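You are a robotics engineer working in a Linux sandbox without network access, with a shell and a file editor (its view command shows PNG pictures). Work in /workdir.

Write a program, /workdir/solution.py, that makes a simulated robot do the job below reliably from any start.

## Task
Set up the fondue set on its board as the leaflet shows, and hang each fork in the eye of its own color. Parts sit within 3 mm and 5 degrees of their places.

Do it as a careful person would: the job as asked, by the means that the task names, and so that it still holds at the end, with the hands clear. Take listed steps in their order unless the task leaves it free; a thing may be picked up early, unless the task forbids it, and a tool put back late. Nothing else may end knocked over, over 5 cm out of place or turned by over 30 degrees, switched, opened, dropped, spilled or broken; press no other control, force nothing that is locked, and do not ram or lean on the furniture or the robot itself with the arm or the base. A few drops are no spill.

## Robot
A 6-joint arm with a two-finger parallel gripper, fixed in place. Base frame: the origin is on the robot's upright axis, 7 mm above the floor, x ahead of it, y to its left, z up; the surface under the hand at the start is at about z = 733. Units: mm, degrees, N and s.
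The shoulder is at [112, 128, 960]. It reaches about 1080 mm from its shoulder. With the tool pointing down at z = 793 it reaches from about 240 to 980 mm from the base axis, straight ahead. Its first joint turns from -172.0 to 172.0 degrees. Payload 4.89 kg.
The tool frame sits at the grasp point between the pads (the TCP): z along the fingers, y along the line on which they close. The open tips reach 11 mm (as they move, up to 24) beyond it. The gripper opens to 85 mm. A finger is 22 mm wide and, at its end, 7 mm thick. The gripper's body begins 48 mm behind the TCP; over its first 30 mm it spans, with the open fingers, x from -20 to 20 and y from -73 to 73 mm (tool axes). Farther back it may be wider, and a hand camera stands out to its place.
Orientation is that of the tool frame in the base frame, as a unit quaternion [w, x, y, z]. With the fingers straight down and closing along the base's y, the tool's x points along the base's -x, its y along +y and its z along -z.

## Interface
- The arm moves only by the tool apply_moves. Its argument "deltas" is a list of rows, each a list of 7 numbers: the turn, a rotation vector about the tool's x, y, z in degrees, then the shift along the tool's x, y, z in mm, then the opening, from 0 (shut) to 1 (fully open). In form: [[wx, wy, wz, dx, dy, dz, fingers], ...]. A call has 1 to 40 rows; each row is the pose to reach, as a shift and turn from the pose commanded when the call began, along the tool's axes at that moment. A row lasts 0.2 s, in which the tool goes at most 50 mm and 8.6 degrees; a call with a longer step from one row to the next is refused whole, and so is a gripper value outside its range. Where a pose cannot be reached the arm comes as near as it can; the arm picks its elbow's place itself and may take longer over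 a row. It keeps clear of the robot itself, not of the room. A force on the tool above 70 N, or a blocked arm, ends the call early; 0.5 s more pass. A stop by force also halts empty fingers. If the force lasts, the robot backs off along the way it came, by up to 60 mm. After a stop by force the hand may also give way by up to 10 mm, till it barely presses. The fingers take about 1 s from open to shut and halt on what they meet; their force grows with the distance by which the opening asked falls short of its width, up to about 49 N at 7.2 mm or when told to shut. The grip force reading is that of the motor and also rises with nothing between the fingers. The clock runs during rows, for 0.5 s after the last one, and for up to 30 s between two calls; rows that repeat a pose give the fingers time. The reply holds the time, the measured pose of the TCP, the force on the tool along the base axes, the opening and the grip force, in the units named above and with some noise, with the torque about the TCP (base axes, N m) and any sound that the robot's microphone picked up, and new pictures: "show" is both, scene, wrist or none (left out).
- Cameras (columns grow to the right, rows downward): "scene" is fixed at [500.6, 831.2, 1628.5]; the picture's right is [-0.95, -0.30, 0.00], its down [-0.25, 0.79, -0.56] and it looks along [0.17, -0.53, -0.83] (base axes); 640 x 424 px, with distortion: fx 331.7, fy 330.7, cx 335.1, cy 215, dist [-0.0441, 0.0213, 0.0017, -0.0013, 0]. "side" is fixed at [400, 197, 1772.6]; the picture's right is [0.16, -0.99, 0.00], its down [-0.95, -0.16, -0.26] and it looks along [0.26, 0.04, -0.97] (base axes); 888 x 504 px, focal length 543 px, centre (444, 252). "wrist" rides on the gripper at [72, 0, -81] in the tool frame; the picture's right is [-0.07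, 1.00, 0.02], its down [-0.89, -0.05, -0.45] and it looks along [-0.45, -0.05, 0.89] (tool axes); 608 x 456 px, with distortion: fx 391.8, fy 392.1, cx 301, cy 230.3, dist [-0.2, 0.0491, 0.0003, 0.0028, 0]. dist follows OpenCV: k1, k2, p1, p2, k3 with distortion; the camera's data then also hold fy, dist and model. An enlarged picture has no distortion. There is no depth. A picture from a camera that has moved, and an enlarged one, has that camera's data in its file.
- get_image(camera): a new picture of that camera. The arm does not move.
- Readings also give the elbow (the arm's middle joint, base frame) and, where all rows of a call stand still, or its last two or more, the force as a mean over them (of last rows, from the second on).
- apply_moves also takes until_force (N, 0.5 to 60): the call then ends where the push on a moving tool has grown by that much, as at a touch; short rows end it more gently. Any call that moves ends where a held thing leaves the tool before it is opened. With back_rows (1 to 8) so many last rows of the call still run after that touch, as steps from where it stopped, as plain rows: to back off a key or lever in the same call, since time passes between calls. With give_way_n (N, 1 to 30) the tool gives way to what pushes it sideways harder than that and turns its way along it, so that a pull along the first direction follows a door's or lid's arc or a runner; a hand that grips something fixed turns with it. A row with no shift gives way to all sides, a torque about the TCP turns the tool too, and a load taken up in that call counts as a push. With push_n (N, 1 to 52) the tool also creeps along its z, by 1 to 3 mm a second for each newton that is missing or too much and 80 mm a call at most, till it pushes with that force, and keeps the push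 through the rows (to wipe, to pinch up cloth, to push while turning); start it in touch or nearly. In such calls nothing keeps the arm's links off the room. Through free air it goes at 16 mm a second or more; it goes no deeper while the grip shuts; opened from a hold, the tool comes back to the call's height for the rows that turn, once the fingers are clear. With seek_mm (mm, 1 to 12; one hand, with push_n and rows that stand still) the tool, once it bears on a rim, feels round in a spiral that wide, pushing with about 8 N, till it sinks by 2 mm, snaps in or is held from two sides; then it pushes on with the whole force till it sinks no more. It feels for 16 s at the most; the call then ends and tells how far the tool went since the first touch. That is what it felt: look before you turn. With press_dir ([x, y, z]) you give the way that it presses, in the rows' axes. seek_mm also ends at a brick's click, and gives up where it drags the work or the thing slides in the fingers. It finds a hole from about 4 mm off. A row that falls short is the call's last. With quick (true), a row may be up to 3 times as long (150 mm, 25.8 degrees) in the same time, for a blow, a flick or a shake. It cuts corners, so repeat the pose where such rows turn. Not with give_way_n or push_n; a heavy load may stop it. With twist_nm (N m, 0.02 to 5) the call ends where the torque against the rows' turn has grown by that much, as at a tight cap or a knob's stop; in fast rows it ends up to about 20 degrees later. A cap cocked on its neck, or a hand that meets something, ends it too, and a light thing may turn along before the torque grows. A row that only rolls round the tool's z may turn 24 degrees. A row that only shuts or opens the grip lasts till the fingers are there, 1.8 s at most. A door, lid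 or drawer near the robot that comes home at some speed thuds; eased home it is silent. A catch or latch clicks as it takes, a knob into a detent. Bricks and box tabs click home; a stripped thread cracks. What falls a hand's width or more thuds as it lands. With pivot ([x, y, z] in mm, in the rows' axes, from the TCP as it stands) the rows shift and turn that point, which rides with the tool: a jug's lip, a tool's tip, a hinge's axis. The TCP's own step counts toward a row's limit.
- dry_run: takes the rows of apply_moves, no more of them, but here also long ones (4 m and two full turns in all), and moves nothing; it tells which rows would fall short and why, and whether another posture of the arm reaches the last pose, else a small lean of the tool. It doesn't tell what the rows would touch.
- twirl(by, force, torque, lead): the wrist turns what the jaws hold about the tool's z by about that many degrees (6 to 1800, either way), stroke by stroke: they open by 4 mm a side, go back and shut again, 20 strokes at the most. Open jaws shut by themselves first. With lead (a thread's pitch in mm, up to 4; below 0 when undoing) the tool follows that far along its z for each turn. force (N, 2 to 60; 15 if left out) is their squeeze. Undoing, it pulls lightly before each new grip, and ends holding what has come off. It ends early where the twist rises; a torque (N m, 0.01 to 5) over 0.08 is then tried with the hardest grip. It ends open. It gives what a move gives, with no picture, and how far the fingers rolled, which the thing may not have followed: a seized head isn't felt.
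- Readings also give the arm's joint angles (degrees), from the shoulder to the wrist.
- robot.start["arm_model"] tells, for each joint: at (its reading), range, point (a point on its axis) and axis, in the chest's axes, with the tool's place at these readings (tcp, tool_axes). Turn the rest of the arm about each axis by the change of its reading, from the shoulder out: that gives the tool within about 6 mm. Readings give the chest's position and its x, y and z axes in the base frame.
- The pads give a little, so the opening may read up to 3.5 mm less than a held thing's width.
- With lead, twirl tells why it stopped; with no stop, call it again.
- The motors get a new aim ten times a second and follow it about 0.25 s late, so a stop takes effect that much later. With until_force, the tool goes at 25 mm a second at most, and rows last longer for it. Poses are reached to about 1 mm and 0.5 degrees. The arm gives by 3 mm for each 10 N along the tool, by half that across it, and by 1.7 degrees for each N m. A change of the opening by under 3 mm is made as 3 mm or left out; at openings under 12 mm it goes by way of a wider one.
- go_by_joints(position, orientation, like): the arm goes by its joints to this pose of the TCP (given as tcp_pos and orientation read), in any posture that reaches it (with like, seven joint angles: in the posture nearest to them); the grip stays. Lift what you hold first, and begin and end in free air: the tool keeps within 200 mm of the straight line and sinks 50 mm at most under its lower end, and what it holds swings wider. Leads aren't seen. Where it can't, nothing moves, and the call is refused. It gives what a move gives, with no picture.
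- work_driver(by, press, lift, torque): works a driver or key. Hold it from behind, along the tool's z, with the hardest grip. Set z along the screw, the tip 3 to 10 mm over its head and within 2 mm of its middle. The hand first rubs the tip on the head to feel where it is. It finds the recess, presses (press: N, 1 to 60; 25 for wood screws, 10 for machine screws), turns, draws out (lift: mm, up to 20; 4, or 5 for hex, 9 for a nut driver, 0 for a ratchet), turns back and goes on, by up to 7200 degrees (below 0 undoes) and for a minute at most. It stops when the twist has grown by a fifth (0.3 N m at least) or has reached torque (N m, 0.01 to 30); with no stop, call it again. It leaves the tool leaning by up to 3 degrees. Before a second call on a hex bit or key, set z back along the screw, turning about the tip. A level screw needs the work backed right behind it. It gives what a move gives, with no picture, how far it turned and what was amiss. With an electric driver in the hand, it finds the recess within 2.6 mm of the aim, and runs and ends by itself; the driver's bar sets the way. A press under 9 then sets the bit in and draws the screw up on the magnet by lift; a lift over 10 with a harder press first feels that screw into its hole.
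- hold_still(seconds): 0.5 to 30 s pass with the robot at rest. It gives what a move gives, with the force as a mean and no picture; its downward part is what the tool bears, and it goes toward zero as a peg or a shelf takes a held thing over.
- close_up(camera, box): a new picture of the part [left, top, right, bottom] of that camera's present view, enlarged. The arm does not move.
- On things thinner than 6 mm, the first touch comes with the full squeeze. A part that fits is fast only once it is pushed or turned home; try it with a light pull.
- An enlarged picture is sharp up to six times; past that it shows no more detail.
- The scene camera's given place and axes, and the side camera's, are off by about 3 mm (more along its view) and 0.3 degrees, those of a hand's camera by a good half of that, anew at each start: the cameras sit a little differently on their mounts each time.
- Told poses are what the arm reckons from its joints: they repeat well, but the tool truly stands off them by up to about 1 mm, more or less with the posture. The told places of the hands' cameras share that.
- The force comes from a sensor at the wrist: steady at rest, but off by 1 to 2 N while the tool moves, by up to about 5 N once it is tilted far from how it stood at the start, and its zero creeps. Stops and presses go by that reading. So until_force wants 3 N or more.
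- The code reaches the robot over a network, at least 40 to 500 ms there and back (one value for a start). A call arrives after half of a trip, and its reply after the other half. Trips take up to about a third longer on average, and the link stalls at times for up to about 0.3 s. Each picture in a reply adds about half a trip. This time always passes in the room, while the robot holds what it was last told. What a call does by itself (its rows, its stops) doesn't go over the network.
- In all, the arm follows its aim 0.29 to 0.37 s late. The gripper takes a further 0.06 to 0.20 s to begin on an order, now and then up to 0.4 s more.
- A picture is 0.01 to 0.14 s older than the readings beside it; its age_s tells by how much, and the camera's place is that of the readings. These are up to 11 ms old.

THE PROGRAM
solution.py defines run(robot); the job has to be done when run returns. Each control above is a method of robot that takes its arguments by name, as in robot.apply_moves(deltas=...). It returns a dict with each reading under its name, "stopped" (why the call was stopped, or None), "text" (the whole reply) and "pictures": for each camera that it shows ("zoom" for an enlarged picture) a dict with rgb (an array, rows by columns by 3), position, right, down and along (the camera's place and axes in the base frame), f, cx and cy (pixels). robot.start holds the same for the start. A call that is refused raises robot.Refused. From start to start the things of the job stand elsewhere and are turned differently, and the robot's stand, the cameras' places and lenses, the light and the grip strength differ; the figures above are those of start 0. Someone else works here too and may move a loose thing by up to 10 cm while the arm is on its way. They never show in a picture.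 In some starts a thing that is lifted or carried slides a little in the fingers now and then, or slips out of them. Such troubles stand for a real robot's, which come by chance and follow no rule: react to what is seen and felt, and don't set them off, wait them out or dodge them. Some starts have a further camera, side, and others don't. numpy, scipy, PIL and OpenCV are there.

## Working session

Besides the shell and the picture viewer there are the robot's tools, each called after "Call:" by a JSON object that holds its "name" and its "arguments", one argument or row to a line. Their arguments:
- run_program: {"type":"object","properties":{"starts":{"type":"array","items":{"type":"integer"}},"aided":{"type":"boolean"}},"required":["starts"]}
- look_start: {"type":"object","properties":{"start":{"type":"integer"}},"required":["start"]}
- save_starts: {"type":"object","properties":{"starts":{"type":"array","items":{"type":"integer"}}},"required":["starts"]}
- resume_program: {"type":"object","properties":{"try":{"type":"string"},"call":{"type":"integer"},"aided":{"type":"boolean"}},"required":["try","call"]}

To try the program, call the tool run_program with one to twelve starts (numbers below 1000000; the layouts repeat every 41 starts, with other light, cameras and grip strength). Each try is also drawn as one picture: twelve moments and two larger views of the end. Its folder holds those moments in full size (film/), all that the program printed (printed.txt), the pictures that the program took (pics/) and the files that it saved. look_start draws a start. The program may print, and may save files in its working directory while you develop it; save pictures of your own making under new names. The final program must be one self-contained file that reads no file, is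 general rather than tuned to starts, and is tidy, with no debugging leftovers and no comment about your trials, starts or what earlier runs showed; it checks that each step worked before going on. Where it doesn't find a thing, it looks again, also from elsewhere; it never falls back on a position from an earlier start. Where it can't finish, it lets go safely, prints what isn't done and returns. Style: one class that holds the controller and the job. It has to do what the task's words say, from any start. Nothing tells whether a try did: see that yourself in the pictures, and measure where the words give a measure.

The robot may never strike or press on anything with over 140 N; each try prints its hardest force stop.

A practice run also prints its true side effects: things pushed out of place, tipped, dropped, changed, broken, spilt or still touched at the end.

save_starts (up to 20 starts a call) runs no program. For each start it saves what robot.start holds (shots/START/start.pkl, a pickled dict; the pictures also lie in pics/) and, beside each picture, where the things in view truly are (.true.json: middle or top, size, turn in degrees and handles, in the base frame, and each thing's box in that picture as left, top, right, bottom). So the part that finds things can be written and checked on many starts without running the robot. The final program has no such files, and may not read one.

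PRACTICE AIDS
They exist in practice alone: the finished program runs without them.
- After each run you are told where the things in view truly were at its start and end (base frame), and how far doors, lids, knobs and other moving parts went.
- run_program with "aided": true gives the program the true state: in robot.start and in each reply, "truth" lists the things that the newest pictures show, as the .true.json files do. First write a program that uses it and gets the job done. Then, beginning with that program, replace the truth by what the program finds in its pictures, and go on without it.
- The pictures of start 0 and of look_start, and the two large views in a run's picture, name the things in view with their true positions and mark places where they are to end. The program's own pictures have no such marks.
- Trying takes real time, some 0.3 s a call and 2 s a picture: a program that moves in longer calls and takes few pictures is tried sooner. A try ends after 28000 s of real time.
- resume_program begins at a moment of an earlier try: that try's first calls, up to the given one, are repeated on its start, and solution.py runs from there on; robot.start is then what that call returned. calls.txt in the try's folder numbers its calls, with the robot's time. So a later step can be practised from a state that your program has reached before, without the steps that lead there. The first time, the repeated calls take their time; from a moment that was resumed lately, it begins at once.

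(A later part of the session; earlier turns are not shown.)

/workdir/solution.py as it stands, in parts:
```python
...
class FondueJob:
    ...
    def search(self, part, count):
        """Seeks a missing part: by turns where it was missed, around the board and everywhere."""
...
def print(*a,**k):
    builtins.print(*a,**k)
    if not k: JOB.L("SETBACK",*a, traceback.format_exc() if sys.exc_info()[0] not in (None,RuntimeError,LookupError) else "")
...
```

```bash
cd /workdir && head -12 runs/036_start13/log.txt | cut -c1-200; cat src/2_cam.py src/6_plan.py
```

```text
#8 t1532 c1   examine red fork True False [71, 72, 26, 93, 69, 87, 47, 12] off [-0.  -0.4  0.1] err[ 1.1 -0.5 -0.6] tilt 0.1/0 yaw -108/72
#8 t1532 c1   plan red fork cost 0/6 tilt 0 gap 27
#18 t1548 c2   take [95.9] err[ 2.  -0.9 -0.6] tilt 0.1/1 yaw -108/72 gap 12.8/12.7 [-1.  -1.3  1.6]
    #20 stop stopped in row 3: the force on the tool  [-0.8, -1.3, 1.6] gap 12.8 tcp [762.1, 426.0, 904.3]
#20 t1556 c2   lower short 0.2 xy [-0.   0.5] F [-0.8 -1.3  1.6]
#26 t1570 c2   examine red fork True True [70, 79, 90, 3] off [-0.1  0.2  0. ] err[ 1.1 -0.1 -0.6] tilt 0.3/0 yaw -18/162
#30 t1578 c2 FIND yellow fork err[ 1.9 -0.3  0.1] tilt 89.8/90 yaw -86/-85
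#30 t1578 c4   plan yellow fork cost 2/12 tilt 40 gap 27
#37 t1594 c4   take [89.7] err[ 1.6 -0.3  0.1] tilt 89.8/90 yaw -86/-85 gap 12.8/12.7 [-1.7 -0.9  1.6]
#42 t1604 c5   held slid 2.1 [58, 42, 66, 67, 66, 65] prior err[ 0.3 -3.1 -0.3] tilt 0.1/0 yaw 161/162 post err[ 1.1 -1.6  0.2] tilt 0.3/0 yaw 161/162
#46 t1606 c5   held slid 0.3 [59, 77, 67, 65, 65, 65] prior err[ 0.5 -1.2  0.2] tilt 0.1/0 yaw 161/162 post err[ 0.4 -1.4  0.2] tilt 0.2/0 yaw 161/162
    #52 stop stopped in row 2: the force on the tool  [-2.6, -1.1, 4.2] gap 12.8 tcp [744.1, 374.0, 877.4]
    # ------------------------------------------------------------------ cameras

    @staticmethod
    def camera_pose(picture):
        result = np.eye(4)
        axes = np.array([picture[key] for key in ("right", "down", "along")], float)
        result[:3, :3] = Rotation.from_matrix(axes.T).as_matrix()
        result[:3, 3] = picture["position"]
        return result

    @staticmethod
    def lens(picture):
        return np.array([[picture["f"], 0, picture["cx"]],
                         [0, picture.get("fy", picture["f"]), picture["cy"]], [0, 0, 1.0]])

    def view_of(self, camera, picture):
        """A picture freed of distortion, with its camera and the pixels that the robot hides."""
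        rgb, lens = np.ascontiguousarray(picture["rgb"], np.uint8), self.lens(picture)
        usable = np.ones(rgb.shape[:2], np.uint8)
        if picture.get("dist") is not None:
            maps = cv2.initUndistortRectifyMap(lens, np.array(picture["dist"], float), None, lens,
                                               rgb.shape[1::-1], cv2.CV_32FC1)
            rgb = cv2.remap(rgb, *maps, cv2.INTER_CUBIC)
            usable = cv2.remap(usable, *maps, cv2.INTER_NEAREST)
        told = self.camera_pose(picture)
        tool = told @ self.inverse(self.mount) if camera == "wrist" else self.tool
        view = Record(camera=camera, rgb=rgb, lens=lens, tool=tool, usable=usable,
                      pose=told @ self.trim[camera], maps={})
        self.mask_robot(view)
        return view

    def picture(self, camera="wrist"):
        return self.view_of(camera, self.robot.get_image(camera=camera)["pictures"][camera])

    def close_up(self, points, margin, camera="wrist"):
        """An enlarged view that holds the points and a margin (mm) around them."""
        picture = self.robot.start["pictures"][camera]
        place = self.tool @ self.mount if camera == "wrist" else self.camera_pose(picture)
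        local = self.apply(self.inverse(place @ self.trim[camera]), np.reshape(points, (-1, 3)))
        depth = np.maximum(local[:, 2:], 20)
        rays = np.c_[np.clip(local[:, :2] / depth, -1.1, 1.1), np.ones(len(local))]
        pixels = cv2.projectPoints(rays, np.zeros(3), np.zeros(3), self.lens(picture),
                                   np.array(picture.get("dist", np.zeros(5)), float))[0][:, 0]
        size = np.array(picture["rgb"].shape[1::-1], float)
        border = margin * picture["f"] / depth
        low = np.clip((pixels - border).min(0), 0, size)
        high = np.clip((pixels + border).max(0), 0, size)
        half = size / 2 * np.clip(np.max((high - low) / size), 1 / 6, 1)
        if half[0] > 0.43 * size[0]:
            return self.picture(camera)
        middle = np.clip((low + high) / 2, half, size - half)
        reply = self.robot.close_up(camera=camera, box=np.r_[middle - half, middle + half].tolist())
        return self.view_of(camera, reply["pictures"]["zoom"])

    @staticmethod
    def project(view, points, pose=None):
        pose = view.pose if pose is None else pose
        local = (np.asarray(points, float) - pose[:3, 3]) @ pose[:3, :3]
        flat = local[..., :2] / np.maximum(local[..., 2:], 5)
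        return flat * view.lens[[0, 1], [0, 1]] + view.lens[:2, 2]

    @staticmethod
    def pixel_size(view, point):
        return abs((point - view.pose[:3, 3]) @ view.pose[:3, 2]) / view.lens[0, 0]

    @staticmethod
    def sample(image, pixels):
        """The image's values at the pixels, and zero outside it."""
        flat = np.asarray(pixels, np.float32).reshape(-1, 2)
        grid = np.pad(flat, ((0, 512 - len(flat) % 512), (0, 0))).reshape(-1, 512, 2)
        values = cv2.remap(image, grid, None, cv2.INTER_LINEAR).reshape(-1, *image.shape[2:])
        return values[:len(flat)].reshape(np.shape(pixels)[:-1] + image.shape[2:])

    @staticmethod
    def box_corners(*spans):
        return np.array(list(itertools.product(*spans)), float)

    def finger_blocks(self, gap):
        """Convex blocks round the pads, fingers, links and palm, as corners in the tool's frame."""
        tip, inner = self.tip_reach(gap), gap / 2
        knuckle = self.box_corners((-19, 19), (inner, inner + 32), (tip - 56, tip - 42))
        blocks = [self.box_corners((-11, 11), (inner, inner + 7.5), (tip - 38, tip)),
                  self.box_corners((-8, 8), (inner + 7, inner + 15), (tip - 38, tip - 6.5)),
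                  self.box_corners((-19, 19), (inner, inner + 15), (tip - 56, tip - 37)),
                  np.r_[knuckle, self.box_corners((-19, 19), (6, 63 + gap / 8), (-62, -88))]]
        palm = self.box_corners((-19, 19), (-30, 30), (-88, -48))
        return [block * (1, side, 1) for block in blocks for side in (1, -1)] + [palm]

    def tip_height(self, pose, gap):
        return self.apply(pose, np.concatenate(self.finger_blocks(gap)))[:, 2].min()

    def mask_robot(self, view):
        blocks = [self.apply(view.tool, block) for block in self.finger_blocks(self.gap)]
        hidden = np.zeros_like(view.usable)
        for block in blocks:
            hull = cv2.convexHull(self.project(view, block).round().astype(np.int32))
            cv2.fillConvexPoly(hidden, hull, 1)
            cv2.polylines(hidden, [hull], True, 1,
                          int(min(3 / self.pixel_size(view, view.tool[:3, 3]), 80)) + 2)
        if view.camera != "wrist":
            chain = np.r_[self.skeleton(self.angles)[1],
                          self.apply(view.tool, [-105 * Z, self.mount[:3, 3] - 15 * Z])]
            for a, b, radius in zip(chain, chain[1:], (75, 75, 60, 62, 62, 48, 30)):
                for point in np.linspace(a, b, 12):
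                    if (point - view.pose[:3, 3]) @ view.pose[:3, 2] > 100:
                        cv2.circle(hidden, self.project(view, point).astype(int).tolist(),
                                   int(radius / self.pixel_size(view, point)), 1, -1)
        view.usable[hidden > 0] = 0

    def viewpoint(self, target, swing, height, slant):
        """A pose, so high over the table, from which the hand's camera sees the target."""
        points = self.obstacles()
        for turn, tilt in itertools.product((swing, 0.7 * swing, 0.4 * swing, 0, -25, 25),
                                            range(0, 45, 5)):
            heading = self.bearing(target) + turn
            pose = self.hand_pose((0, 0, self.table + height), heading, tilt)
            eye = self.apply(pose, self.mount[:3, 3])
            back = (eye[2] - target[2]) * np.tan(np.radians(tilt + slant))
            pose[:2, 3] = (target - back * self.direction(heading) - eye)[:2]
            if (self.joints(pose, bend=25) is not None
                    and min(self.room(pose, self.FULL_GAP, points)) > 15):
                return pose
        heading = self.bearing(target)
        spot = self.arm.base + 550 * self.direction(heading + swing / 6)
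        return self.hand_pose((*spot[:2], self.table + 380), heading, 30)

    # ------------------------------------------------------------------ room for the hand

    @staticmethod
    def thinned(points, spacing):
        """The highest of the points in each cell of a grid."""
        points = points[np.argsort(-points[:, 2])]
        cells = (points // spacing).astype(np.int64) @ (1, 1 << 14, 1 << 28)
        return points[np.unique(cells, return_index=True)[1]]

    @classmethod
    def surface(cls, shape, spacing=2):
        patches = []
        for a, b, c, d in shape.corners[shape.faces]:
            lengths = np.linalg.norm([[b - a, c - d], [d - a, c - b]], axis=2).max(1)
            across, along = (lengths / spacing + 2).astype(int)
            patches.extend(np.linspace(np.linspace(a, b, across), np.linspace(d, c, across), along))
        return cls.thinned(np.concatenate(patches), spacing)

    def all_surfaces(self):
        """Points on each kind of thing, and on what may lie under a fork on its rest."""
        def slab(x, y, width, depth, low, high):
            return self.block([(width / 2, depth / 2, z) for z in (low, high)], None,
                              self.pose((x, y, 0)))

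        roof = [[(x, y, z) for y, z in ((-6, 0), (140, 254), (205, 0))] for x in (-206, 206)]
        surfaces = {kind: self.surface(shape) for kind, shape in self.shapes.items()}
        surfaces["board"] = self.surface(self.joined(
            self.shapes["board"], slab(0, 0, 250, 180, 8, 16), slab(98, 0, 16, 154, 108, 115)))
        surfaces["rest"] = self.surface(self.joined(
            slab(0, 0, 80, 140, 0, 5), slab(0, -54, 80, 40, 0, 15), slab(0, 35, 80, 46, 0, 20)))
        surfaces["slot"] = self.surface(slab(0, 0, 60, 44, -5, 17))
        surfaces["leaflet"] = self.surface(
            self.loft([[(-206, 110, 80)] * 3, *roof, [(206, 110, 80)] * 3], None), 8)
        return surfaces

    def cloud(self, part, pose=None):
        """Points on a part, where it is or at another pose."""
        pose = part.pose if pose is None else pose
        return self.apply(pose, self.surfaces[part.kind] * self.scale)

    def bedding(self, part):
        """The piece of the rack or rest, if any, that a part lies in, as (kind, pose)."""
        if self.holder(part.kind, part.pose):
            return [("slot", part.pose)]
        if (part.kind.endswith("fork") and abs(part.pose[2, 2]) < 0.3 and not part.fallen
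                and part.pose[2, 3] > self.table + 11):
            return [("rest", self.pose((*part.pose[:2, 3], self.table),
                                       (self.heading(part.pose[:3, 2]) + 90) * Z))]
        return []

    def obstacles(self, near=None, without=None):
        """Points on all that stands on the table, closely spaced around one place."""
        things = [] if self.board is None else [("board", self.board)]
        things += [(part.kind, part.pose) for part in self.known(without)]
        things += [(kind, self.shifted(pose, -self.leeway * Z))
                   for kind, pose in sum(map(self.bedding, self.known()), self.emptied)]
        points = np.concatenate([self.scenery] + [self.apply(pose, self.surfaces[kind] * self.scale)
                                                  for kind, pose in things])
        close = points[:0] if near is None else points[np.linalg.norm(points - near, axis=1) < 85]
        return np.r_[self.thinned(points, 8), close]

    def on_table(self, points):
        """How far points lie within the borders of the table."""
        return np.min([offset - points @ normal for normal, offset in self.borders], 0)

    # For the nine blocks of the fingers, the camera, the hand's body and four points on the arm:
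    RADII = [0] * 9 + [0, 41, 62, 70, 70, 50]               # how far each is padded
    MARGINS = [1] * 4 + [2] * 5 + [5, 4, 6, 6, 6, 6]        # the least room that each needs

    def distances(self, frame, blocks, points):
        """How far each block, given by its corners in a frame, is from points, table and walls."""
        local = self.apply(self.inverse(frame), points).astype(np.float32)
        for block in blocks:
            corners = self.apply(frame, block)
            near = local[points[:, 2] > corners[:, 2].min() - (100 if len(block) < 3 else 25)]
            outside = near - np.clip(near, block.min(0), block.max(0))
            yield min(np.einsum("ij,ij->i", outside, outside).min(initial=1e6) ** 0.5,
                      corners[:, 2].min() - self.table,
                      *(offset + 2 * self.leeway - (corners @ normal).max()
                        for normal, offset in self.fences))

    def room(self, pose, gaps, points):
        """The free room around fingers, palm, camera, wrist and forearm, at one or more gaps."""
        x, y, z = self.mount[:3, 3]
        fingers = map(np.concatenate, zip(*map(self.finger_blocks, np.atleast_1d(gaps))))
        camera = self.box_corners((-57, x + 27), (y - 18, y + 18), (-128, max(z + 3, -80)))
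        corners = self.skeleton(self.joints(pose, bend=0))[1]
        knots = self.apply(self.inverse(pose), [*corners[3:], 0.3 * corners[2] + 0.7 * corners[3]])
        room = self.distances(pose, [*fingers, camera, np.outer((-200, -115), Z), *knots[:, None]],
                              points)
        return (distance - radius for distance, radius in zip(room, self.RADII))

    def ease(self, pose, gaps, points):
        """The least room around the hand and arm, counted in margins; zero if it is too little."""
        least = np.inf
        for distance, margin in zip(self.room(pose, gaps, points), self.MARGINS):
            least = min(least, distance / margin)
            if least < 0.8:
                return 0
        return least

    def climb(self, pose, level):
        """Poses that lead from a pose up to a level, drawn in where they are out of reach."""
        heights = np.linspace(0, level - pose[2, 3], int(abs(level - pose[2, 3]) / 22) + 2)
        poses = (self.drawn_in(self.shifted(pose, height * Z)) for height in heights[1:])
        return [pose for pose in poses if pose is not None]

    def open_above(self, pose, gaps, points):
        """Whether the hand can come down to a pose, and go up from it, without meeting anything."""
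        return all(self.ease(step, gaps, points) for step in self.climb(pose, pose[2, 3] + 170))

    def route(self, goal, level, inward):
        """Poses that lead across by the joints, on a level and in a curve, to above the goal."""
        def on_level(pose, inward=0):
            shift = (level - pose[2, 3]) * Z - inward * self.direction(self.bearing(pose[:3, 3]))
            pose = self.drawn_in(self.shifted(pose, shift))
            return None if pose is None else self.joints(pose, bend=0)

        first, last = on_level(self.aim), on_level(goal)
        if first is None or last is None:
            return None
        middle = on_level(self.skeleton((first + last) / 2)[0], inward)
        bulge = 0 if middle is None else 4 * middle - 2 * (first + last)
        for count in itertools.count(2, 3):
            poses = [self.skeleton(first + (last - first) * share + bulge * share * (1 - share))[0]
                     for share in np.linspace(0, 1, count)]
            steps = np.linalg.norm([self.step(a, b) for a, b in zip(poses, poses[1:])], axis=2)
            if np.all(steps < (7.5, 35 if self.held else 45)):
                reachable = all(self.joints(pose, bend=4) is not None for pose in poses)
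                return poses if reachable else None

    def travel(self, goal, gap=None):
        """Goes up, across and down to a pose, as low as there is room for the hand and its load.

        Empty fingers take on a new gap on their way across.
        """
        points, gap = self.obstacles(without=self.held), self.opening if gap is None else gap

        def room(pose):
            least = min(self.room(pose, (self.gap, max(gap, self.gap * bool(self.held))), points))
            if self.held:
                load = self.shapes[self.held.kind].corners * self.scale
                least = min(least, *self.distances(pose @ self.grip, [load], points))
            return least

        lowest, best = max(self.aim[2, 3], goal[2, 3]), (np.inf, 0, None)
        levels = np.arange(lowest, max(lowest + 1, self.table + 420), 25)
        for level, inward in itertools.product(levels, (0, 60, -60, 120)):
            cost = (level - lowest) / 15 + abs(inward) / 60
            poses = cost < best[0] and self.route(goal, level, inward)
            least = min(map(room, poses)) if poses else 0
            if least > 3:
                cost += max(22 - least, 0) ** 2 / 8
                if self.held:
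                    inside = self.on_table(np.array(poses)[:, :3, 3])
                    cost += np.maximum(min(*inside[[0, -1]], 120) - inside, 0).max() / 10
                best = min(best, (cost, level, poses), key=lambda way: way[0])
        _, level, poses = best
        if poses is None:
            raise RuntimeError("there is no free way for the arm")
        up = self.climb(self.aim, level)
        way = up + poses + self.climb(goal, level)[::-1] + [goal]
        gaps, self.opening = [self.opening] * len(up), gap
        stopped = self.follow(way, gaps)
        if stopped:
            if "blocked" in stopped:
                reached = np.argmin([np.linalg.norm((pose - self.tool)[:3, 3]) for pose in way])
                self.line(way[max(reached - 1, 0)]) or self.follow(way[:reached][::-1])
                self.fences = [(normal, offset - 15) for normal, offset in self.fences]
            raise RuntimeError(stopped)

    # ------------------------------------------------------------------ choosing a grip

    def lying_holds(self, part, rough):
        """Ways to hold a fork or leg that lies; rough ones only serve to lay it down elsewhere."""
        def hold(cost, z, half, width, depths, roll=0, turn=0):
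            frame = self.turn((up + roll) * Z) @ self.pose((half, 0, z), 90 * Y, turn * Z)
            span = self.direction(abs(roll)) @ (width, 2 * half, 0)
            return cost + abs(roll) / 2, frame, span, depths

        up = max(range(0, 360, 90), key=lambda a: part.pose[2, :3] @ self.direction(a))
        rolls = (0, -10, 10, -20, 20, -40, 40) if rough else (0,)
        if part.kind == "leg":
            half, width = (3, 24) if up % 180 else (12, 6)
            depths = (2 * half - 1.4, half + 0.5)
            holds = [hold(2 * rank, z, half, width, depths, roll) for roll in rolls[:3]
                     for rank, z in enumerate((60, 50, 68, 38, 25, 12))]
            spare = [hold(15, 40, half, 80, depths, turn=90)]
        else:
            holds = [hold(2 * rank, z, 6.5, 13, (15.5, 11.6, 9, 6.8), roll) for roll in rolls
                     for rank, z in enumerate((25, 32, 19, 40, 50, 9))]
            spare = [hold(20, z, 1.5, 3, (6.5, 4), roll) for roll in rolls for z in (-30, -55)]
        return [(cost, frame @ self.turn(a * Z), width, depths)
                for cost, frame, width, depths in holds + spare * rough for a in (0, 180)]

    def holds(self, part, goal):
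        """Ways to hold a part: (cost, frame on top of what is gripped, its width, depths of grip).

        The fingers close along the frame's y.
        """
        around, quarters = range(0, 360, 15), range(0, 360, 90)
        if part.kind in ("cup", "cover", "lid"):
            top, width, depths = {"cup": (28, 54, (13, 10, 7)), "cover": (17, 54, (8.5,)),
                                  "lid": (39, 25.8, (17, 13))}[part.kind]
            holds = [(0, self.pose(top * Z, a * Z), width, depths) for a in around]
        elif part.kind in ("ring", "pot"):
            top, radius, depths = {"ring": (16, 51.4, (12,)), "pot": (62, 58, (24,))}[part.kind]
            holds = [(0, self.pose(radius * self.direction(a) + top * Z, (a + side) * Z), 5, depths)
                     for a in around for side in (90, -90)]
        elif part.pose[2, 2] < 0.7:
            holds = self.lying_holds(part, bool(goal[2, 2] < 0.5))
        elif part.kind == "leg":
            holds = [(0, self.pose(80 * Z, a * Z), 24, (30, 22)) if a % 180 else
                     (30, self.pose(80 * Z, a * Z), 6, (30, 22)) for a in quarters]
        else:
            holds = [(0, self.pose(57 * Z, a * Z), 13, (20, 14)) for a in quarters]
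        return [(cost, part.pose @ self.sized(frame), width * self.scale,
                 np.multiply(depths, self.scale)) for cost, frame, width, depths in holds]

    def grips(self, part, goal):
        """All the poses in which the hand might take a part to a goal, the handiest first."""
        down = -part.pose[:3, :3] @ goal[2, :3]         # the direction that is to point down
        slant = 0.6 * self.angle(down, -Z)
        pad = self.box_corners(np.linspace(-11, 11, 12), (0,), np.linspace(-36, 0, 19))
        grips = []
        for cost, frame, width, depths in self.holds(part, goal):
            cost += 150 * frame[2, 1] ** 2
            cost += 25 * sum(np.linalg.norm(bad[:3, 3] - frame[:3, 3]) < 25
                             and abs(bad[:3, 1] @ frame[:3, 1]) > 0.9 for bad in self.bad_picks)
            for tilt, (rank, depth) in itertools.product(range(-50, 51, 5), enumerate(depths)):
                hand = self.hand_pose((0, 0, 0), 0, tilt)
                points = self.apply(hand, pad + self.tip_reach(width) * Z)
                top = points[:, 2].min() + depth
                hand[:3, 3] = -points[points[:, 2] < top, 0].mean(), 0, -top
                pick = frame @ hand
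                lean = self.angle(pick[:3, 2], down)
                grips += [Record(pick=pick, width=width, gap=width + slack,
                                 cost=cost + 4 * rank ** 2 + 0.6 * abs(lean - slant) + extra)
                          for slack, extra in ((14, 0), (8, 3), (4, 8))
                          if 12 < width + slack <= self.FULL_GAP and lean < 82]
        return sorted(grips, key=lambda grip: grip.cost)

    def effort(self, pose, gaps, points, rise):
        """How awkward it is to come down to a pose from so high above; infinite if it can't be."""
        angles, above = self.joints(pose), self.joints(self.shifted(pose, rise * Z))
        if angles is None or above is None or abs(angles[5]) > 168:
            return np.inf
        ease, (_, lean, elbow, _, yaw, roll) = self.ease(pose, gaps, points), angles
        tucked = max(lean + elbow - 175, 0)         # the forearm points back at the robot's stand
        return ((max(60 / ease - 15, 0) if ease else np.inf) + abs(roll) / 15 + 2 * tucked
                + 0.7 * max(28 - min(elbow, above[2]), 0) + max(abs(yaw - 90) - 60, 0))

    def accessible(self, pose, gap, points):
        return (self.effort(pose, gap, points, self.HOVER) < np.inf
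                and self.open_above(pose, gap, points))

    @staticmethod
    def covered(own, points):
        """Whether a part, given by its own points, would catch on others if it were lifted."""
        beneath = cKDTree(own[:, :2]).query_ball_point(points[:, :2], 3)
        return sum(bool(below) and point[2] > own[below, 2].max() + 12
                   for point, below in zip(points, beneath)) > 2

    def plan(self, part, goals, rise, limit=np.inf):
        """The best grip with which to bring a part to one of the goals, given as (cost, pose)."""
        here = self.obstacles(self.middle(part))
        there = self.obstacles(self.middle(part, goals[0][1]), part)
        best, known = None, {}

        def recall(test, pose, gaps, *more):
            key = (test, gaps, *(pose[:3] * 20).round().astype(int).flat)
            if key not in known:
                known[key] = test(pose, gaps, *more)
            return known[key]

        if self.covered(self.cloud(part), self.obstacles(self.middle(part), part)):
            return None
        for grip in self.grips(part, goals[0][1]):
            if grip.cost + goals[0][0] >= limit:
                break
            taken = grip.cost + self.effort(grip.pick, grip.gap, here, self.HOVER)
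            hand, gaps = self.inverse(part.pose) @ grip.pick, (grip.width, grip.gap)
            for cost, goal in goals:
                if taken + cost >= limit:
                    break
                total = taken + cost + recall(self.effort, goal @ hand, gaps, there,
                                              max(rise, self.HOVER))
                if total < limit and all(recall(self.open_above, end, gaps, there)
                                         for end in (grip.pick, goal @ hand)):
                    best, limit, grip.goal, grip.total = grip, total - 1, goal, total
        return best

    def touches(self, part):
        """Ways to bring the tips of the shut fingers just over a part, the handiest first."""
        own, points = self.cloud(part), self.obstacles(self.middle(part))
        tips = self.box_corners((-10, 10), (0,), (self.tip_reach(0),))
        found = []
        for top in self.random.choice(self.thinned(own, (6, 6, 1e4)), 4000):
            tilt = self.random.choice(range(-70, 71, 10))
            hand = self.hand_pose((0, 0, 0), self.random.uniform(0, 360), tilt)
            ends = self.apply(hand, tips)
            hand[:3, 3] = top + 4 * Z - ends[ends[:, 2] < ends[:, 2].min() + 1].mean(0)
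            found.append((self.effort(hand, 0, points, self.HOVER) + abs(tilt) / 5
                          + np.linalg.norm((top - own.mean(0))[:2]), hand))
        return [Record(pick=hand, width=0, gap=0)
                for cost, hand in sorted(found, key=lambda item: item[0]) if cost < np.inf]

    def slides(self, part):
        """Level shifts that bring a part further into the open, the most helpful first."""
        own, middle = self.cloud(part), self.middle(part)
        points, tree = self.obstacles(middle, part), cKDTree(own)
        raised, grips = points[points[:, 2] > own[:, 2].min() + 3], self.grips(part, part.pose)

        def contacts(shift):
            return np.sum(tree.query(raised - shift, distance_upper_bound=3)[0] < 3)

        def openness(shift):
            spot = middle + shift
            room = np.linalg.norm((raised - spot)[:, :2], axis=1) - 0.4 * (raised - spot)[:, 2]
            stretch = max(np.hypot(*(spot - self.arm.base)[:2]) - 850, 0)
            return min(room.min(), self.on_table(spot), 80) - stretch / 2

        def handy(shift):
            return not self.covered(own + shift, points) and any(
                self.accessible(self.shifted(grip.pick, shift), grip.gap, points)
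                for grip in self.random.choice(grips[:len(grips) // 2], 300))

        gains, at_first = [], contacts(0)
        for direction in self.direction(np.arange(0, 360, 15)):
            for length in range(5, 101, 5):
                shift = length * direction
                tips = self.on_board(middle, -10) and not self.on_board(middle + shift, -10)
                if contacts(shift) > at_first + 2 or tips and not part.kind.endswith(self.SLIM):
                    break
                if length in (10, 20, 35, 50, 75, 100):
                    gain = openness(shift) - openness(0) + 15 * handy(shift) - 8 * tips
                    gains.append((gain - length / 10, shift))
        return [shift for gain, shift in sorted(gains, key=lambda item: -item[0]) if gain > 0]

    def plan_drag(self, part):
        """A grip, or else a touch, with the way along which it slides a part into the open."""
        points, shifts = self.obstacles(self.middle(part), part), self.slides(part)
        grips = (grip for grip in self.grips(part, part.pose)
                 if self.accessible(grip.pick, grip.gap, points))
        for choice in (grips, self.touches(part)):
            for shift, grip in itertools.product(shifts, itertools.islice(choice, 60)):
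                shares = np.linspace(0, 1, int(np.linalg.norm(shift) / 4) + 2)
                way = [self.shifted(grip.pick, share * shift) for share in shares]
                if (all(self.effort(pose, grip.width, points, 0) < np.inf for pose in way[::-2])
                        and self.accessible(way[-1], grip.gap, points)):
                    return grip, way
        return None, None
```

```bash
cd /workdir && printf '\ndef run(robot):\n    FondueJob(robot).run()\n' > src/9_run.py && dev/build.sh && tail -8 solution.py && awk 'length>100' solution.py; python3 - <<'EOF'
import ast,re
src=open('/workdir/solution.py').read(); t=ast.parse(src)
c=[n for n in t.body if isinstance(n,ast.ClassDef)][0]
names=[n.name for n in c.body if isinstance(n,ast.FunctionDef)]+[x.id for n in c.body if isinstance(n,ast.Assign) for x in n.targets if isinstance(x,ast.Name)]
print('unused',[n for n in names if not re.search(r'\.'+n+r'\b',src)])
attrs={n.attr for n in ast.walk(t) if isinstance(n,ast.Attribute) and isinstance(n.ctx,ast.Store)}
loads={n.attr for n in ast.walk(t) if isinstance(n,ast.Attribute) and isinstance(n.ctx,ast.Load)}
print('stored only',attrs-loads)
for f in ast.walk(t):
    if isinstance(f,ast.FunctionDef):
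        st={n.id for n in ast.walk(f) if isinstance(n,ast.Name) and isinstance(n.ctx,ast.Store)}|{a.arg for a in f.args.args}
        ld={n.id for n in ast.walk(f) if isinstance(n,ast.Name) and isinstance(n.ctx,ast.Load)}
        if st-ld-{'_'}: print(f.name,st-ld-{'_'})
print('dups',{n for n in names if names.count(n)>1})
EOF
grep -n -i "truth\|open(\|pickle\|trial\|debug" solution.py; python3 -m pyflakes solution.py 2>&1 | head
```

```text
        except self.setbacks as trouble:
            print(f"Drawing back: {trouble}")
        undone = [seat.kind for seat in self.seats if not seat.done]
        print(f"Not done: {', '.join(undone)}" if undone else "The fondue set is set up.")


def run(robot):
    FondueJob(robot).run()
unused ['__init__']
stored only set()
dups set()
python3.13: No module named pyflakes
```

```bash
cd /workdir && cp -r src dev/src_037 && cp solution.py dev/sol_037.py && md5sum solution.py
```

```text
bbcc01c9278c0f947d25150d9267272d  solution.py
```

Call:
{"name": "run_program", "arguments": {
  "starts": [40,1025,1026,1027,1028,1029,1030,1031,1032,1033]
}}

```text
start 40: the program ran to its end; ended at 1526 s after 615 calls; force stops 0; side effects: none; picture: runs/037_start40/film.png
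truly, at the start (base frame, mm): fondue board middle [870.0, 286.0, 795.0], turned -100.0 degrees; burner cup middle [664.0, 190.0, 752.0], turned 163.0 degrees; burner cover middle [696.0, 283.0, 747.0], turned -74.0 degrees; stand leg middle [824.0, -165.0, 782.0], turned 85.0 degrees; stand leg middle [863.0, -169.0, 782.0], turned -95.0 degrees; stand leg middle [901.0, -172.0, 782.0], turned 85.0 degrees; stand ring middle [869.0, 12.0, 746.0], turned -164.0 degrees; fondue pot middle [722.0, 559.0, 769.0], turned -58.0 degrees; pot lid middle [925.0, 553.0, 757.0], turned -96.0 degrees; green fondue fork middle [717.0, 9.0, 760.0], turned -89.0 degrees; red fondue fork middle [715.0, -51.0, 760.0], turned -97.0 degrees; blue fondue fork middle [710.0, -95.0, 760.0], turned -113.0 degrees; yellow fondue fork middle [694.0, -144.0, 760.0], turned -102.0 degrees; fork rest middle [695.0, -70.0, 749.0], turned -97.0 degrees
truly, at the end (base frame, mm): fondue board middle [869.0, 284.0, 795.0], turned -97.0 degrees; burner cup middle [874.0, 323.0, 768.0], turned -90.0 degrees; burner cover middle [874.0, 324.0, 783.0], turned -51.0 degrees; stand leg middle [924.0, 317.0, 793.0], turned 175.0 degrees; stand leg middle [854.0, 369.0, 793.0], turned 113.0 degrees; stand leg middle [843.0, 282.0, 793.0], turned 53.0 degrees; stand ring middle [874.0, 322.0, 831.0], turned -134.0 degrees; fondue pot middle [867.0, 353.0, 863.0], turned -76.0 degrees; pot lid middle [874.0, 322.0, 904.0], turned -96.0 degrees; green fondue fork middle [875.0, 188.0, 834.0], turned 83.0 degrees; red fondue fork middle [805.0, 197.0, 834.0], turned 83.0 degrees; blue fondue fork middle [909.0, 184.0, 834.0], turned 83.0 degrees; yellow fondue fork middle [840.0, 193.0, 834.0], turned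 83.0 degrees
leg: it no longer lies where it was seen
leg: the board is no longer where it was
leg: it has slipped out of the fingers
leg: it has slipped out of the fingers
leg: it has slipped out of the fingers
The fondue set is set up.

start 1025: the program ran to its end; ended at 1316 s after 527 calls; force stops 0; side effects: none; picture: runs/037_start1025/film.png
truly, at the start (base frame, mm): fondue board middle [712.0, 311.0, 788.0], turned 66.0 degrees; burner cup middle [517.0, 378.0, 746.0], turned -168.0 degrees; burner cover middle [536.0, 231.0, 741.0], turned 95.0 degrees; stand leg middle [742.0, -100.0, 775.0], turned 122.0 degrees; stand leg middle [780.0, -88.0, 775.0], turned 124.0 degrees; stand leg middle [811.0, -66.0, 775.0], turned 124.0 degrees; stand ring middle [871.0, 49.0, 740.0], turned -106.0 degrees; fondue pot middle [566.0, 660.0, 763.0], turned -172.0 degrees; pot lid middle [748.0, 589.0, 751.0], turned 85.0 degrees; green fondue fork middle [621.0, 83.0, 752.0], turned -103.0 degrees; red fondue fork middle [632.0, 143.0, 752.0], turned -95.0 degrees; blue fondue fork middle [600.0, -7.0, 752.0], turned -103.0 degrees; yellow fondue fork middle [607.0, 50.0, 752.0], turned -113.0 degrees; fork rest middle [596.0, 65.0, 742.0], turned -103.0 degrees
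truly, at the end (base frame, mm): fondue board middle [712.0, 311.0, 788.0], turned 66.0 degrees; burner cup middle [697.0, 276.0, 761.0], turned -155.0 degrees; burner cover middle [697.0, 276.0, 776.0], turned 95.0 degrees; stand leg middle [652.0, 296.0, 786.0], turned 156.0 degrees; stand leg middle [702.0, 227.0, 786.0], turned 96.0 degrees; stand leg middle [737.0, 305.0, 786.0], turned 36.0 degrees; stand ring middle [697.0, 275.0, 824.0], turned -91.0 degrees; fondue pot middle [696.0, 245.0, 854.0], turned 88.0 degrees; pot lid middle [697.0, 276.0, 895.0], turned 145.0 degrees; green fondue fork middle [734.0, 402.0, 827.0], turned 66.0 degrees; red fondue fork middle [796.0, 375.0, 827.0], turned 66.0 degrees; blue fondue fork middle [704.0, 416.0, 827.0], turned 66.0 degrees; yellow fondue fork middle [766.0, 388.0, 827.0], turned 66.0 degrees; fork rest middle [596.0, 65.0, 742.0], turned -103.0 degrees
The fondue set is set up.

start 1026: the program ran to its end; ended at 646 s after 196 calls; force stops 0; side effects: none; picture: runs/037_start1026/film.png
truly, at the start (base frame, mm): fondue board middle [840.0, 278.0, 792.0], turned -88.0 degrees; burner cup middle [708.0, 201.0, 752.0], turned 37.0 degrees; burner cover middle [705.0, 327.0, 747.0], turned 20.0 degrees; stand leg middle [872.0, -195.0, 780.0], turned 88.0 degrees; stand leg middle [909.0, -196.0, 780.0], turned 86.0 degrees; stand leg middle [947.0, -197.0, 780.0], turned 88.0 degrees; stand ring middle [895.0, -27.0, 746.0], turned 77.0 degrees; fondue pot middle [757.0, 576.0, 768.0], turned 93.0 degrees; pot lid middle [921.0, 501.0, 757.0], turned 24.0 degrees; green fondue fork middle [724.0, 0.0, 760.0], turned -100.0 degrees; red fondue fork middle [675.0,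 -122.0, 760.0], turned -100.0 degrees; blue fondue fork middle [696.0, -77.0, 760.0], turned -110.0 degrees; yellow fondue fork middle [710.0, -38.0, 760.0], turned -110.0 degrees; fork rest middle [685.0, -51.0, 748.0], turned -110.0 degrees
truly, at the end (base frame, mm): fondue board middle [840.0, 278.0, 792.0], turned -88.0 degrees; burner cup middle [708.0, 201.0, 752.0], turned 37.0 degrees; burner cover middle [705.0, 327.0, 747.0], turned 20.0 degrees; stand leg middle [872.0, -195.0, 780.0], turned 88.0 degrees; stand leg middle [909.0, -196.0, 780.0], turned 86.0 degrees; stand leg middle [947.0, -197.0, 780.0], turned 88.0 degrees; stand ring middle [895.0, -27.0, 746.0], turned 77.0 degrees; fondue pot middle [757.0, 576.0, 768.0], turned 93.0 degrees; pot lid middle [921.0, 501.0, 757.0], turned 24.0 degrees; green fondue fork middle [724.0, 0.0, 760.0], turned -100.0 degrees; red fondue fork middle [675.0, -122.0, 760.0], turned -100.0 degrees; blue fondue fork middle [696.0, -77.0, 760.0], turned -110.0 degrees; yellow fondue fork middle [710.0, -38.0, 760.0], turned -110.0 degrees
Giving up: the cup was not found
Not done: cup, cover, leg, leg, leg, ring, pot, lid, blue fork, green fork, yellow fork, red fork

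start 1027: the program ran to its end; ended at 1028 s after 426 calls; force stops 0; side effects: none; picture: runs/037_start1027/film.png
truly, at the start (base frame, mm): fondue board middle [743.0, 232.0, 792.0], turned 102.0 degrees; burner cup middle [573.0, 160.0, 750.0], turned 43.0 degrees; burner cover middle [546.0, 348.0, 745.0], turned 7.0 degrees; stand leg middle [754.0, -198.0, 780.0], turned 108.0 degrees; stand leg middle [790.0, -186.0, 780.0], turned 108.0 degrees; stand leg middle [826.0, -174.0, 780.0], turned 108.0 degrees; stand ring middle [797.0, -34.0, 745.0], turned -119.0 degrees; fondue pot middle [615.0, 535.0, 767.0], turned -51.0 degrees; pot lid middle [795.0, 508.0, 755.0], turned 160.0 degrees; green fondue fork middle [644.0, -13.0, 759.0], turned -100.0 degrees; red fondue fork middle [619.0, -149.0, 759.0], turned -100.0 degrees; blue fondue fork middle [628.0, -104.0, 759.0], turned -100.0 degrees; yellow fondue fork middle [636.0, -70.0, 759.0], turned -92.0 degrees; fork rest middle [612.0, -78.0, 747.0], turned -100.0 degrees; leg rack middle [790.0, -186.0, 747.0], turned 18.0 degrees
truly, at the end (base frame, mm): fondue board middle [743.0, 232.0, 792.0], turned 102.0 degrees; burner cup middle [751.0, 195.0, 765.0], turned 58.0 degrees; burner cover middle [751.0, 195.0, 780.0], turned 6.0 degrees; stand leg middle [703.0, 185.0, 790.0], turned 12.0 degrees; stand leg middle [783.0, 158.0, 790.0], turned 132.0 degrees; stand leg middle [766.0, 242.0, 790.0], turned 72.0 degrees; stand ring middle [751.0, 195.0, 828.0], turned -104.0 degrees; fondue pot middle [767.0, 168.0, 859.0], turned 121.0 degrees; pot lid middle [751.0, 195.0, 899.0], turned 130.0 degrees; green fondue fork middle [706.0, 320.0, 831.0], turned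 102.0 degrees; red fondue fork middle [773.0, 334.0, 831.0], turned 102.0 degrees; blue fondue fork middle [673.0, 313.0, 831.0], turned 102.0 degrees; yellow fondue fork middle [740.0, 327.0, 831.0], turned 99.0 degrees; fork rest middle [612.0, -78.0, 747.0], turned -100.0 degrees
The fondue set is set up.

start 1028: the program ran to its end; ended at 979 s after 446 calls; force stops 0; side effects: none; picture: runs/037_start1028/film.png
truly, at the start (base frame, mm): fondue board middle [871.0, 322.0, 791.0], turned -110.0 degrees; burner cup middle [694.0, 523.0, 749.0], turned -4.0 degrees; burner cover middle [652.0, 300.0, 743.0], turned -117.0 degrees; stand leg middle [939.0, -10.0, 778.0], turned 79.0 degrees; stand leg middle [977.0, -17.0, 778.0], turned 79.0 degrees; stand leg middle [1015.0, -25.0, 778.0], turned 79.0 degrees; stand ring middle [869.0, 79.0, 743.0], turned -29.0 degrees; fondue pot middle [738.0, 650.0, 765.0], turned -92.0 degrees; pot lid middle [885.0, 549.0, 754.0], turned 7.0 degrees; green fondue fork middle [726.0, 172.0, 756.0], turned -84.0 degrees; red fondue fork middle [733.0, 123.0, 756.0], turned -97.0 degrees; blue fondue fork middle [728.0, 77.0, 756.0], turned -97.0 degrees; yellow fondue fork middle [722.0, 31.0, 756.0], turned -97.0 degrees; fork rest middle [712.0, 102.0, 745.0], turned -97.0 degrees
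truly, at the end (base frame, mm): fondue board middle [871.0, 322.0, 791.0], turned -110.0 degrees; burner cup middle [884.0, 358.0, 764.0], turned -49.0 degrees; burner cover middle [884.0, 358.0, 779.0], turned -117.0 degrees; stand leg middle [931.0, 341.0, 789.0], turned 160.0 degrees; stand leg middle [875.0, 407.0, 789.0], turned 100.0 degrees; stand leg middle [846.0, 326.0, 789.0], turned 40.0 degrees; stand ring middle [884.0, 359.0, 828.0], turned -14.0 degrees; fondue pot middle [886.0, 389.0, 859.0], turned -93.0 degrees; pot lid middle [884.0, 358.0, 900.0], turned 7.0 degrees; green fondue fork middle [855.0, 227.0, 831.0], turned 70.0 degrees; red fondue fork middle [789.0, 251.0, 831.0], turned 70.0 degrees; blue fondue fork middle [888.0, 215.0, 831.0], turned 70.0 degrees; yellow fondue fork middle [822.0, 239.0, 831.0], turned 70.0 degrees
pot: it has slipped out of the fingers
lid: it has slipped out of the fingers
The fondue set is set up.

start 1029: the program ran to its end; ended at 928 s after 394 calls; force stops 0; side effects: none; picture: runs/037_start1029/film.png
truly, at the start (base frame, mm): fondue board middle [709.0, 234.0, 798.0], turned -106.0 degrees; burner cup middle [546.0, 183.0, 758.0], turned 85.0 degrees; burner cover middle [529.0, 332.0, 753.0], turned 51.0 degrees; stand leg middle [840.0, -115.0, 786.0], turned 101.0 degrees; stand leg middle [877.0, -108.0, 786.0], turned -78.0 degrees; stand leg middle [913.0, -100.0, 786.0], turned -80.0 degrees; stand ring middle [835.0, 72.0, 752.0], turned 25.0 degrees; fondue pot middle [552.0, 531.0, 774.0], turned 111.0 degrees; pot lid middle [747.0, 538.0, 763.0], turned 10.0 degrees; green fondue fork middle [645.0, -109.0, 766.0], turned -85.0 degrees; red fondue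 fork middle [648.0, -79.0, 766.0], turned -91.0 degrees; blue fondue fork middle [649.0, 17.0, 766.0], turned -83.0 degrees; yellow fondue fork middle [644.0, -19.0, 766.0], turned -81.0 degrees; fork rest middle [628.0, -57.0, 754.0], turned -91.0 degrees
truly, at the end (base frame, mm): fondue board middle [709.0, 235.0, 798.0], turned -106.0 degrees; burner cup middle [719.0, 270.0, 772.0], turned 39.0 degrees; burner cover middle [720.0, 270.0, 787.0], turned 51.0 degrees; stand leg middle [766.0, 257.0, 797.0], turned 164.0 degrees; stand leg middle [708.0, 317.0, 797.0], turned -76.0 degrees; stand leg middle [685.0, 237.0, 797.0], turned -136.0 degrees; stand ring middle [720.0, 270.0, 833.0], turned 40.0 degrees; fondue pot middle [719.0, 299.0, 863.0], turned -86.0 degrees; pot lid middle [720.0, 270.0, 903.0], turned 10.0 degrees; green fondue fork middle [700.0, 143.0, 836.0], turned 75.0 degrees; red fondue fork middle [636.0, 161.0, 836.0], turned 74.0 degrees; blue fondue fork middle [732.0, 134.0, 836.0], turned 74.0 degrees; yellow fondue fork middle [668.0, 152.0, 836.0], turned 74.0 degrees
The fondue set is set up.

start 1030: the program ran to its end; ended at 969 s after 437 calls; force stops 0; side effects: none; picture: runs/037_start1030/film.png
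truly, at the start (base frame, mm): fondue board middle [798.0, 88.0, 797.0], turned -109.0 degrees; burner cup middle [599.0, 96.0, 753.0], turned 21.0 degrees; burner cover middle [594.0, 164.0, 748.0], turned -42.0 degrees; stand leg middle [623.0, -288.0, 784.0], turned 83.0 degrees; stand leg middle [662.0, -293.0, 784.0], turned 83.0 degrees; stand leg middle [701.0, -298.0, 784.0], turned -99.0 degrees; stand ring middle [781.0, -144.0, 747.0], turned -106.0 degrees; fondue pot middle [865.0, 428.0, 771.0], turned -69.0 degrees; pot lid middle [608.0, 404.0, 759.0], turned 149.0 degrees; green fondue fork middle [606.0, -20.0, 759.0], turned -112.0 degrees; red fondue fork middle [602.0, -74.0, 759.0], turned -105.0 degrees; blue fondue fork middle [591.0, -114.0, 759.0], turned -105.0 degrees; yellow fondue fork middle [592.0, -160.0, 758.0], turned -103.0 degrees
truly, at the end (base frame, mm): fondue board middle [798.0, 88.0, 797.0], turned -109.0 degrees; burner cup middle [810.0, 125.0, 769.0], turned 6.0 degrees; burner cover middle [811.0, 125.0, 785.0], turned -42.0 degrees; stand leg middle [859.0, 108.0, 795.0], turned 161.0 degrees; stand leg middle [801.0, 175.0, 795.0], turned 101.0 degrees; stand leg middle [772.0, 92.0, 795.0], turned -139.0 degrees; stand ring middle [811.0, 125.0, 834.0], turned -91.0 degrees; fondue pot middle [812.0, 157.0, 866.0], turned -89.0 degrees; pot lid middle [811.0, 125.0, 908.0], turned 119.0 degrees; green fondue fork middle [782.0, -9.0, 837.0], turned 71.0 degrees; red fondue fork middle [715.0, 14.0, 837.0], turned 70.0 degrees; blue fondue fork middle [816.0, -20.0, 837.0], turned 71.0 degrees; yellow fondue fork middle [748.0, 3.0, 837.0], turned 71.0 degrees; fork rest middle [578.0, -89.0, 748.0], turned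 -105.0 degrees
The fondue set is set up.

start 1031: the program ran to its end; ended at 1081 s after 453 calls; force stops 0; side effects: none; picture: runs/037_start1031/film.png
truly, at the start (base frame, mm): fondue board middle [643.0, 148.0, 794.0], turned -99.0 degrees; burner cup middle [843.0, 219.0, 751.0], turned -149.0 degrees; burner cover middle [679.0, 329.0, 745.0], turned 152.0 degrees; stand leg middle [724.0, -231.0, 781.0], turned 63.0 degrees; stand leg middle [759.0, -249.0, 781.0], turned 63.0 degrees; stand leg middle [794.0, -267.0, 781.0], turned 62.0 degrees; stand ring middle [749.0, -91.0, 745.0], turned -93.0 degrees; fondue pot middle [637.0, 468.0, 768.0], turned -20.0 degrees; pot lid middle [840.0, 356.0, 756.0], turned 91.0 degrees; green fondue fork middle [564.0, -134.0, 757.0], turned -110.0 degrees; red fondue fork middle [552.0, -170.0, 757.0], turned -108.0 degrees; blue fondue fork middle [580.0, -84.0, 757.0], turned -108.0 degrees; yellow fondue fork middle [594.0, -42.0, 757.0], turned -108.0 degrees; fork rest middle [554.0, -100.0, 746.0], turned -108.0 degrees
truly, at the end (base frame, mm): fondue board middle [642.0, 148.0, 794.0], turned -99.0 degrees; burner cup middle [648.0, 187.0, 766.0], turned 151.0 degrees; burner cover middle [649.0, 187.0, 782.0], turned 107.0 degrees; stand leg middle [699.0, 179.0, 792.0], turned 171.0 degrees; stand leg middle [629.0, 235.0, 792.0], turned 111.0 degrees; stand leg middle [616.0, 147.0, 792.0], turned 51.0 degrees; stand ring middle [648.0, 188.0, 832.0], turned -63.0 degrees; fondue pot middle [644.0, 219.0, 864.0], turned -78.0 degrees; pot lid middle [649.0, 187.0, 906.0], turned 91.0 degrees; green fondue fork middle [645.0, 50.0, 835.0], turned 81.0 degrees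; red fondue fork middle [575.0, 60.0, 835.0], turned 81.0 degrees; blue fondue fork middle [680.0, 44.0, 835.0], turned -99.0 degrees; yellow fondue fork middle [610.0, 55.0, 835.0], turned 81.0 degrees; fork rest middle [554.0, -100.0, 746.0], turned -108.0 degrees
blue fork: it can't be brought there as it lies in the fingers
The fondue set is set up.

start 1032: the program ran to its end; ended at 930 s after 405 calls; force stops 0; side effects: none; picture: runs/037_start1032/film.png
truly, at the start (base frame, mm): fondue board middle [896.0, 47.0, 802.0], turned 89.0 degrees; burner cup middle [728.0, 57.0, 760.0], turned 135.0 degrees; burner cover middle [732.0, 177.0, 755.0], turned -126.0 degrees; stand leg middle [849.0, -330.0, 790.0], turned 74.0 degrees; stand leg middle [885.0, -340.0, 790.0], turned 74.0 degrees; stand leg middle [921.0, -351.0, 790.0], turned 74.0 degrees; stand ring middle [879.0, -183.0, 755.0], turned -116.0 degrees; fondue pot middle [719.0, 342.0, 777.0], turned -162.0 degrees; pot lid middle [921.0, 274.0, 766.0], turned 73.0 degrees; green fondue fork middle [700.0, -287.0, 769.0], turned -85.0 degrees; red fondue fork middle [700.0, -213.0, 769.0], turned -81.0 degrees; blue fondue fork middle [705.0, -166.0, 769.0], turned -90.0 degrees; yellow fondue fork middle [704.0, -253.0, 769.0], turned -90.0 degrees; fork rest middle [684.0, -231.0, 757.0], turned -90.0 degrees
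truly, at the end (base frame, mm): fondue board middle [896.0, 47.0, 802.0], turned 89.0 degrees; burner cup middle [896.0, 9.0, 775.0], turned 135.0 degrees; burner cover middle [896.0, 10.0, 790.0], turned -126.0 degrees; stand leg middle [847.0, 10.0, 800.0], turned -1.0 degrees; stand leg middle [920.0, -34.0, 800.0], turned 120.0 degrees; stand leg middle [921.0, 51.0, 800.0], turned 59.0 degrees; stand ring middle [895.0, 9.0, 838.0], turned -87.0 degrees; fondue pot middle [905.0, -20.0, 868.0], turned 108.0 degrees; pot lid middle [896.0, 9.0, 908.0], turned 74.0 degrees; green fondue fork middle [881.0, 139.0, 841.0], turned 89.0 degrees; red fondue fork middle [949.0, 138.0, 841.0], turned 89.0 degrees; blue fondue fork middle [847.0, 140.0, 841.0], turned 89.0 degrees; yellow fondue fork middle [915.0, 138.0, 841.0], turned 89.0 degrees
pot: it no longer lies where it was seen
The fondue set is set up.

start 1033: the program ran to its end; ended at 1091 s after 423 calls; force stops 0; side effects: none; picture: runs/037_start1033/film.png
truly, at the start (base frame, mm): fondue board middle [692.0, 67.0, 793.0], turned -68.0 degrees; burner cup middle [531.0, 12.0, 751.0], turned -127.0 degrees; burner cover middle [665.0, 248.0, 746.0], turned 111.0 degrees; stand leg middle [664.0, -230.0, 780.0], turned 65.0 degrees; stand leg middle [698.0, -245.0, 780.0], turned 67.0 degrees; stand leg middle [732.0, -261.0, 780.0], turned 65.0 degrees; stand ring middle [710.0, -125.0, 746.0], turned -96.0 degrees; fondue pot middle [818.0, 433.0, 768.0], turned -154.0 degrees; pot lid middle [628.0, 431.0, 757.0], turned -159.0 degrees; green fondue fork middle [560.0, -101.0, 759.0], turned -100.0 degrees; red fondue fork middle [542.0, -194.0, 759.0], turned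 -93.0 degrees; blue fondue fork middle [548.0, -159.0, 759.0], turned -104.0 degrees; yellow fondue fork middle [534.0, -240.0, 759.0], turned -100.0 degrees; fork rest middle [527.0, -167.0, 748.0], turned -100.0 degrees; leg rack middle [698.0, -245.0, 749.0], turned -25.0 degrees
truly, at the end (base frame, mm): fondue board middle [692.0, 67.0, 793.0], turned -68.0 degrees; burner cup middle [678.0, 102.0, 766.0], turned -112.0 degrees; burner cover middle [678.0, 102.0, 781.0], turned 111.0 degrees; stand leg middle [723.0, 120.0, 791.0], turned 22.0 degrees; stand leg middle [640.0, 132.0, 791.0], turned 142.0 degrees; stand leg middle [671.0, 53.0, 791.0], turned 82.0 degrees; stand ring middle [677.0, 101.0, 828.0], turned -36.0 degrees; fondue pot middle [659.0, 124.0, 858.0], turned -48.0 degrees; pot lid middle [678.0, 101.0, 898.0], turned 157.0 degrees; green fondue fork middle [741.0, -12.0, 831.0], turned 112.0 degrees; red fondue fork middle [678.0, -37.0, 831.0], turned 112.0 degrees; blue fondue fork middle [773.0, 0.0, 831.0], turned 112.0 degrees; yellow fondue fork middle [710.0, -25.0, 831.0], turned 112.0 degrees; fork rest middle [527.0, -167.0, 748.0], turned -100.0 degrees
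lid: the fingers did not close on it
The fondue set is set up.
```

```bash
cd /workdir && md5sum solution.py && ls runs/037_start1026 runs/037_start1026/pics | head -60; ls runs/037_start1026/pics | wc -l
```

```text
bbcc01c9278c0f947d25150d9267272d  solution.py
runs/037_start1026:
calls.txt
film
film.png
pics
printed.txt
solution.py

runs/037_start1026/pics:
000_scene.json
000_scene.png
000_side.json
000_side.png
000_wrist.json
000_wrist.png
001_scene.json
001_scene.png
004_zoom.json
004_zoom.png
007_zoom.json
007_zoom.png
009_zoom.json
009_zoom.png
013_wrist.json
013_wrist.png
015_wrist.json
015_wrist.png
018_wrist.json
018_wrist.png
021_wrist.json
021_wrist.png
023_wrist.json
023_wrist.png
026_wrist.json
026_wrist.png
028_wrist.json
028_wrist.png
031_wrist.json
031_wrist.png
033_wrist.json
033_wrist.png
034_zoom.json
034_zoom.png
036_zoom.json
036_zoom.png
037_scene.json
037_scene.png
038_side.json
038_side.png
041_zoom.json
041_zoom.png
043_zoom.json
043_zoom.png
046_wrist.json
046_wrist.png
049_wrist.json
049_wrist.png
051_zoom.json
051_zoom.png
054_zoom.json
206
```

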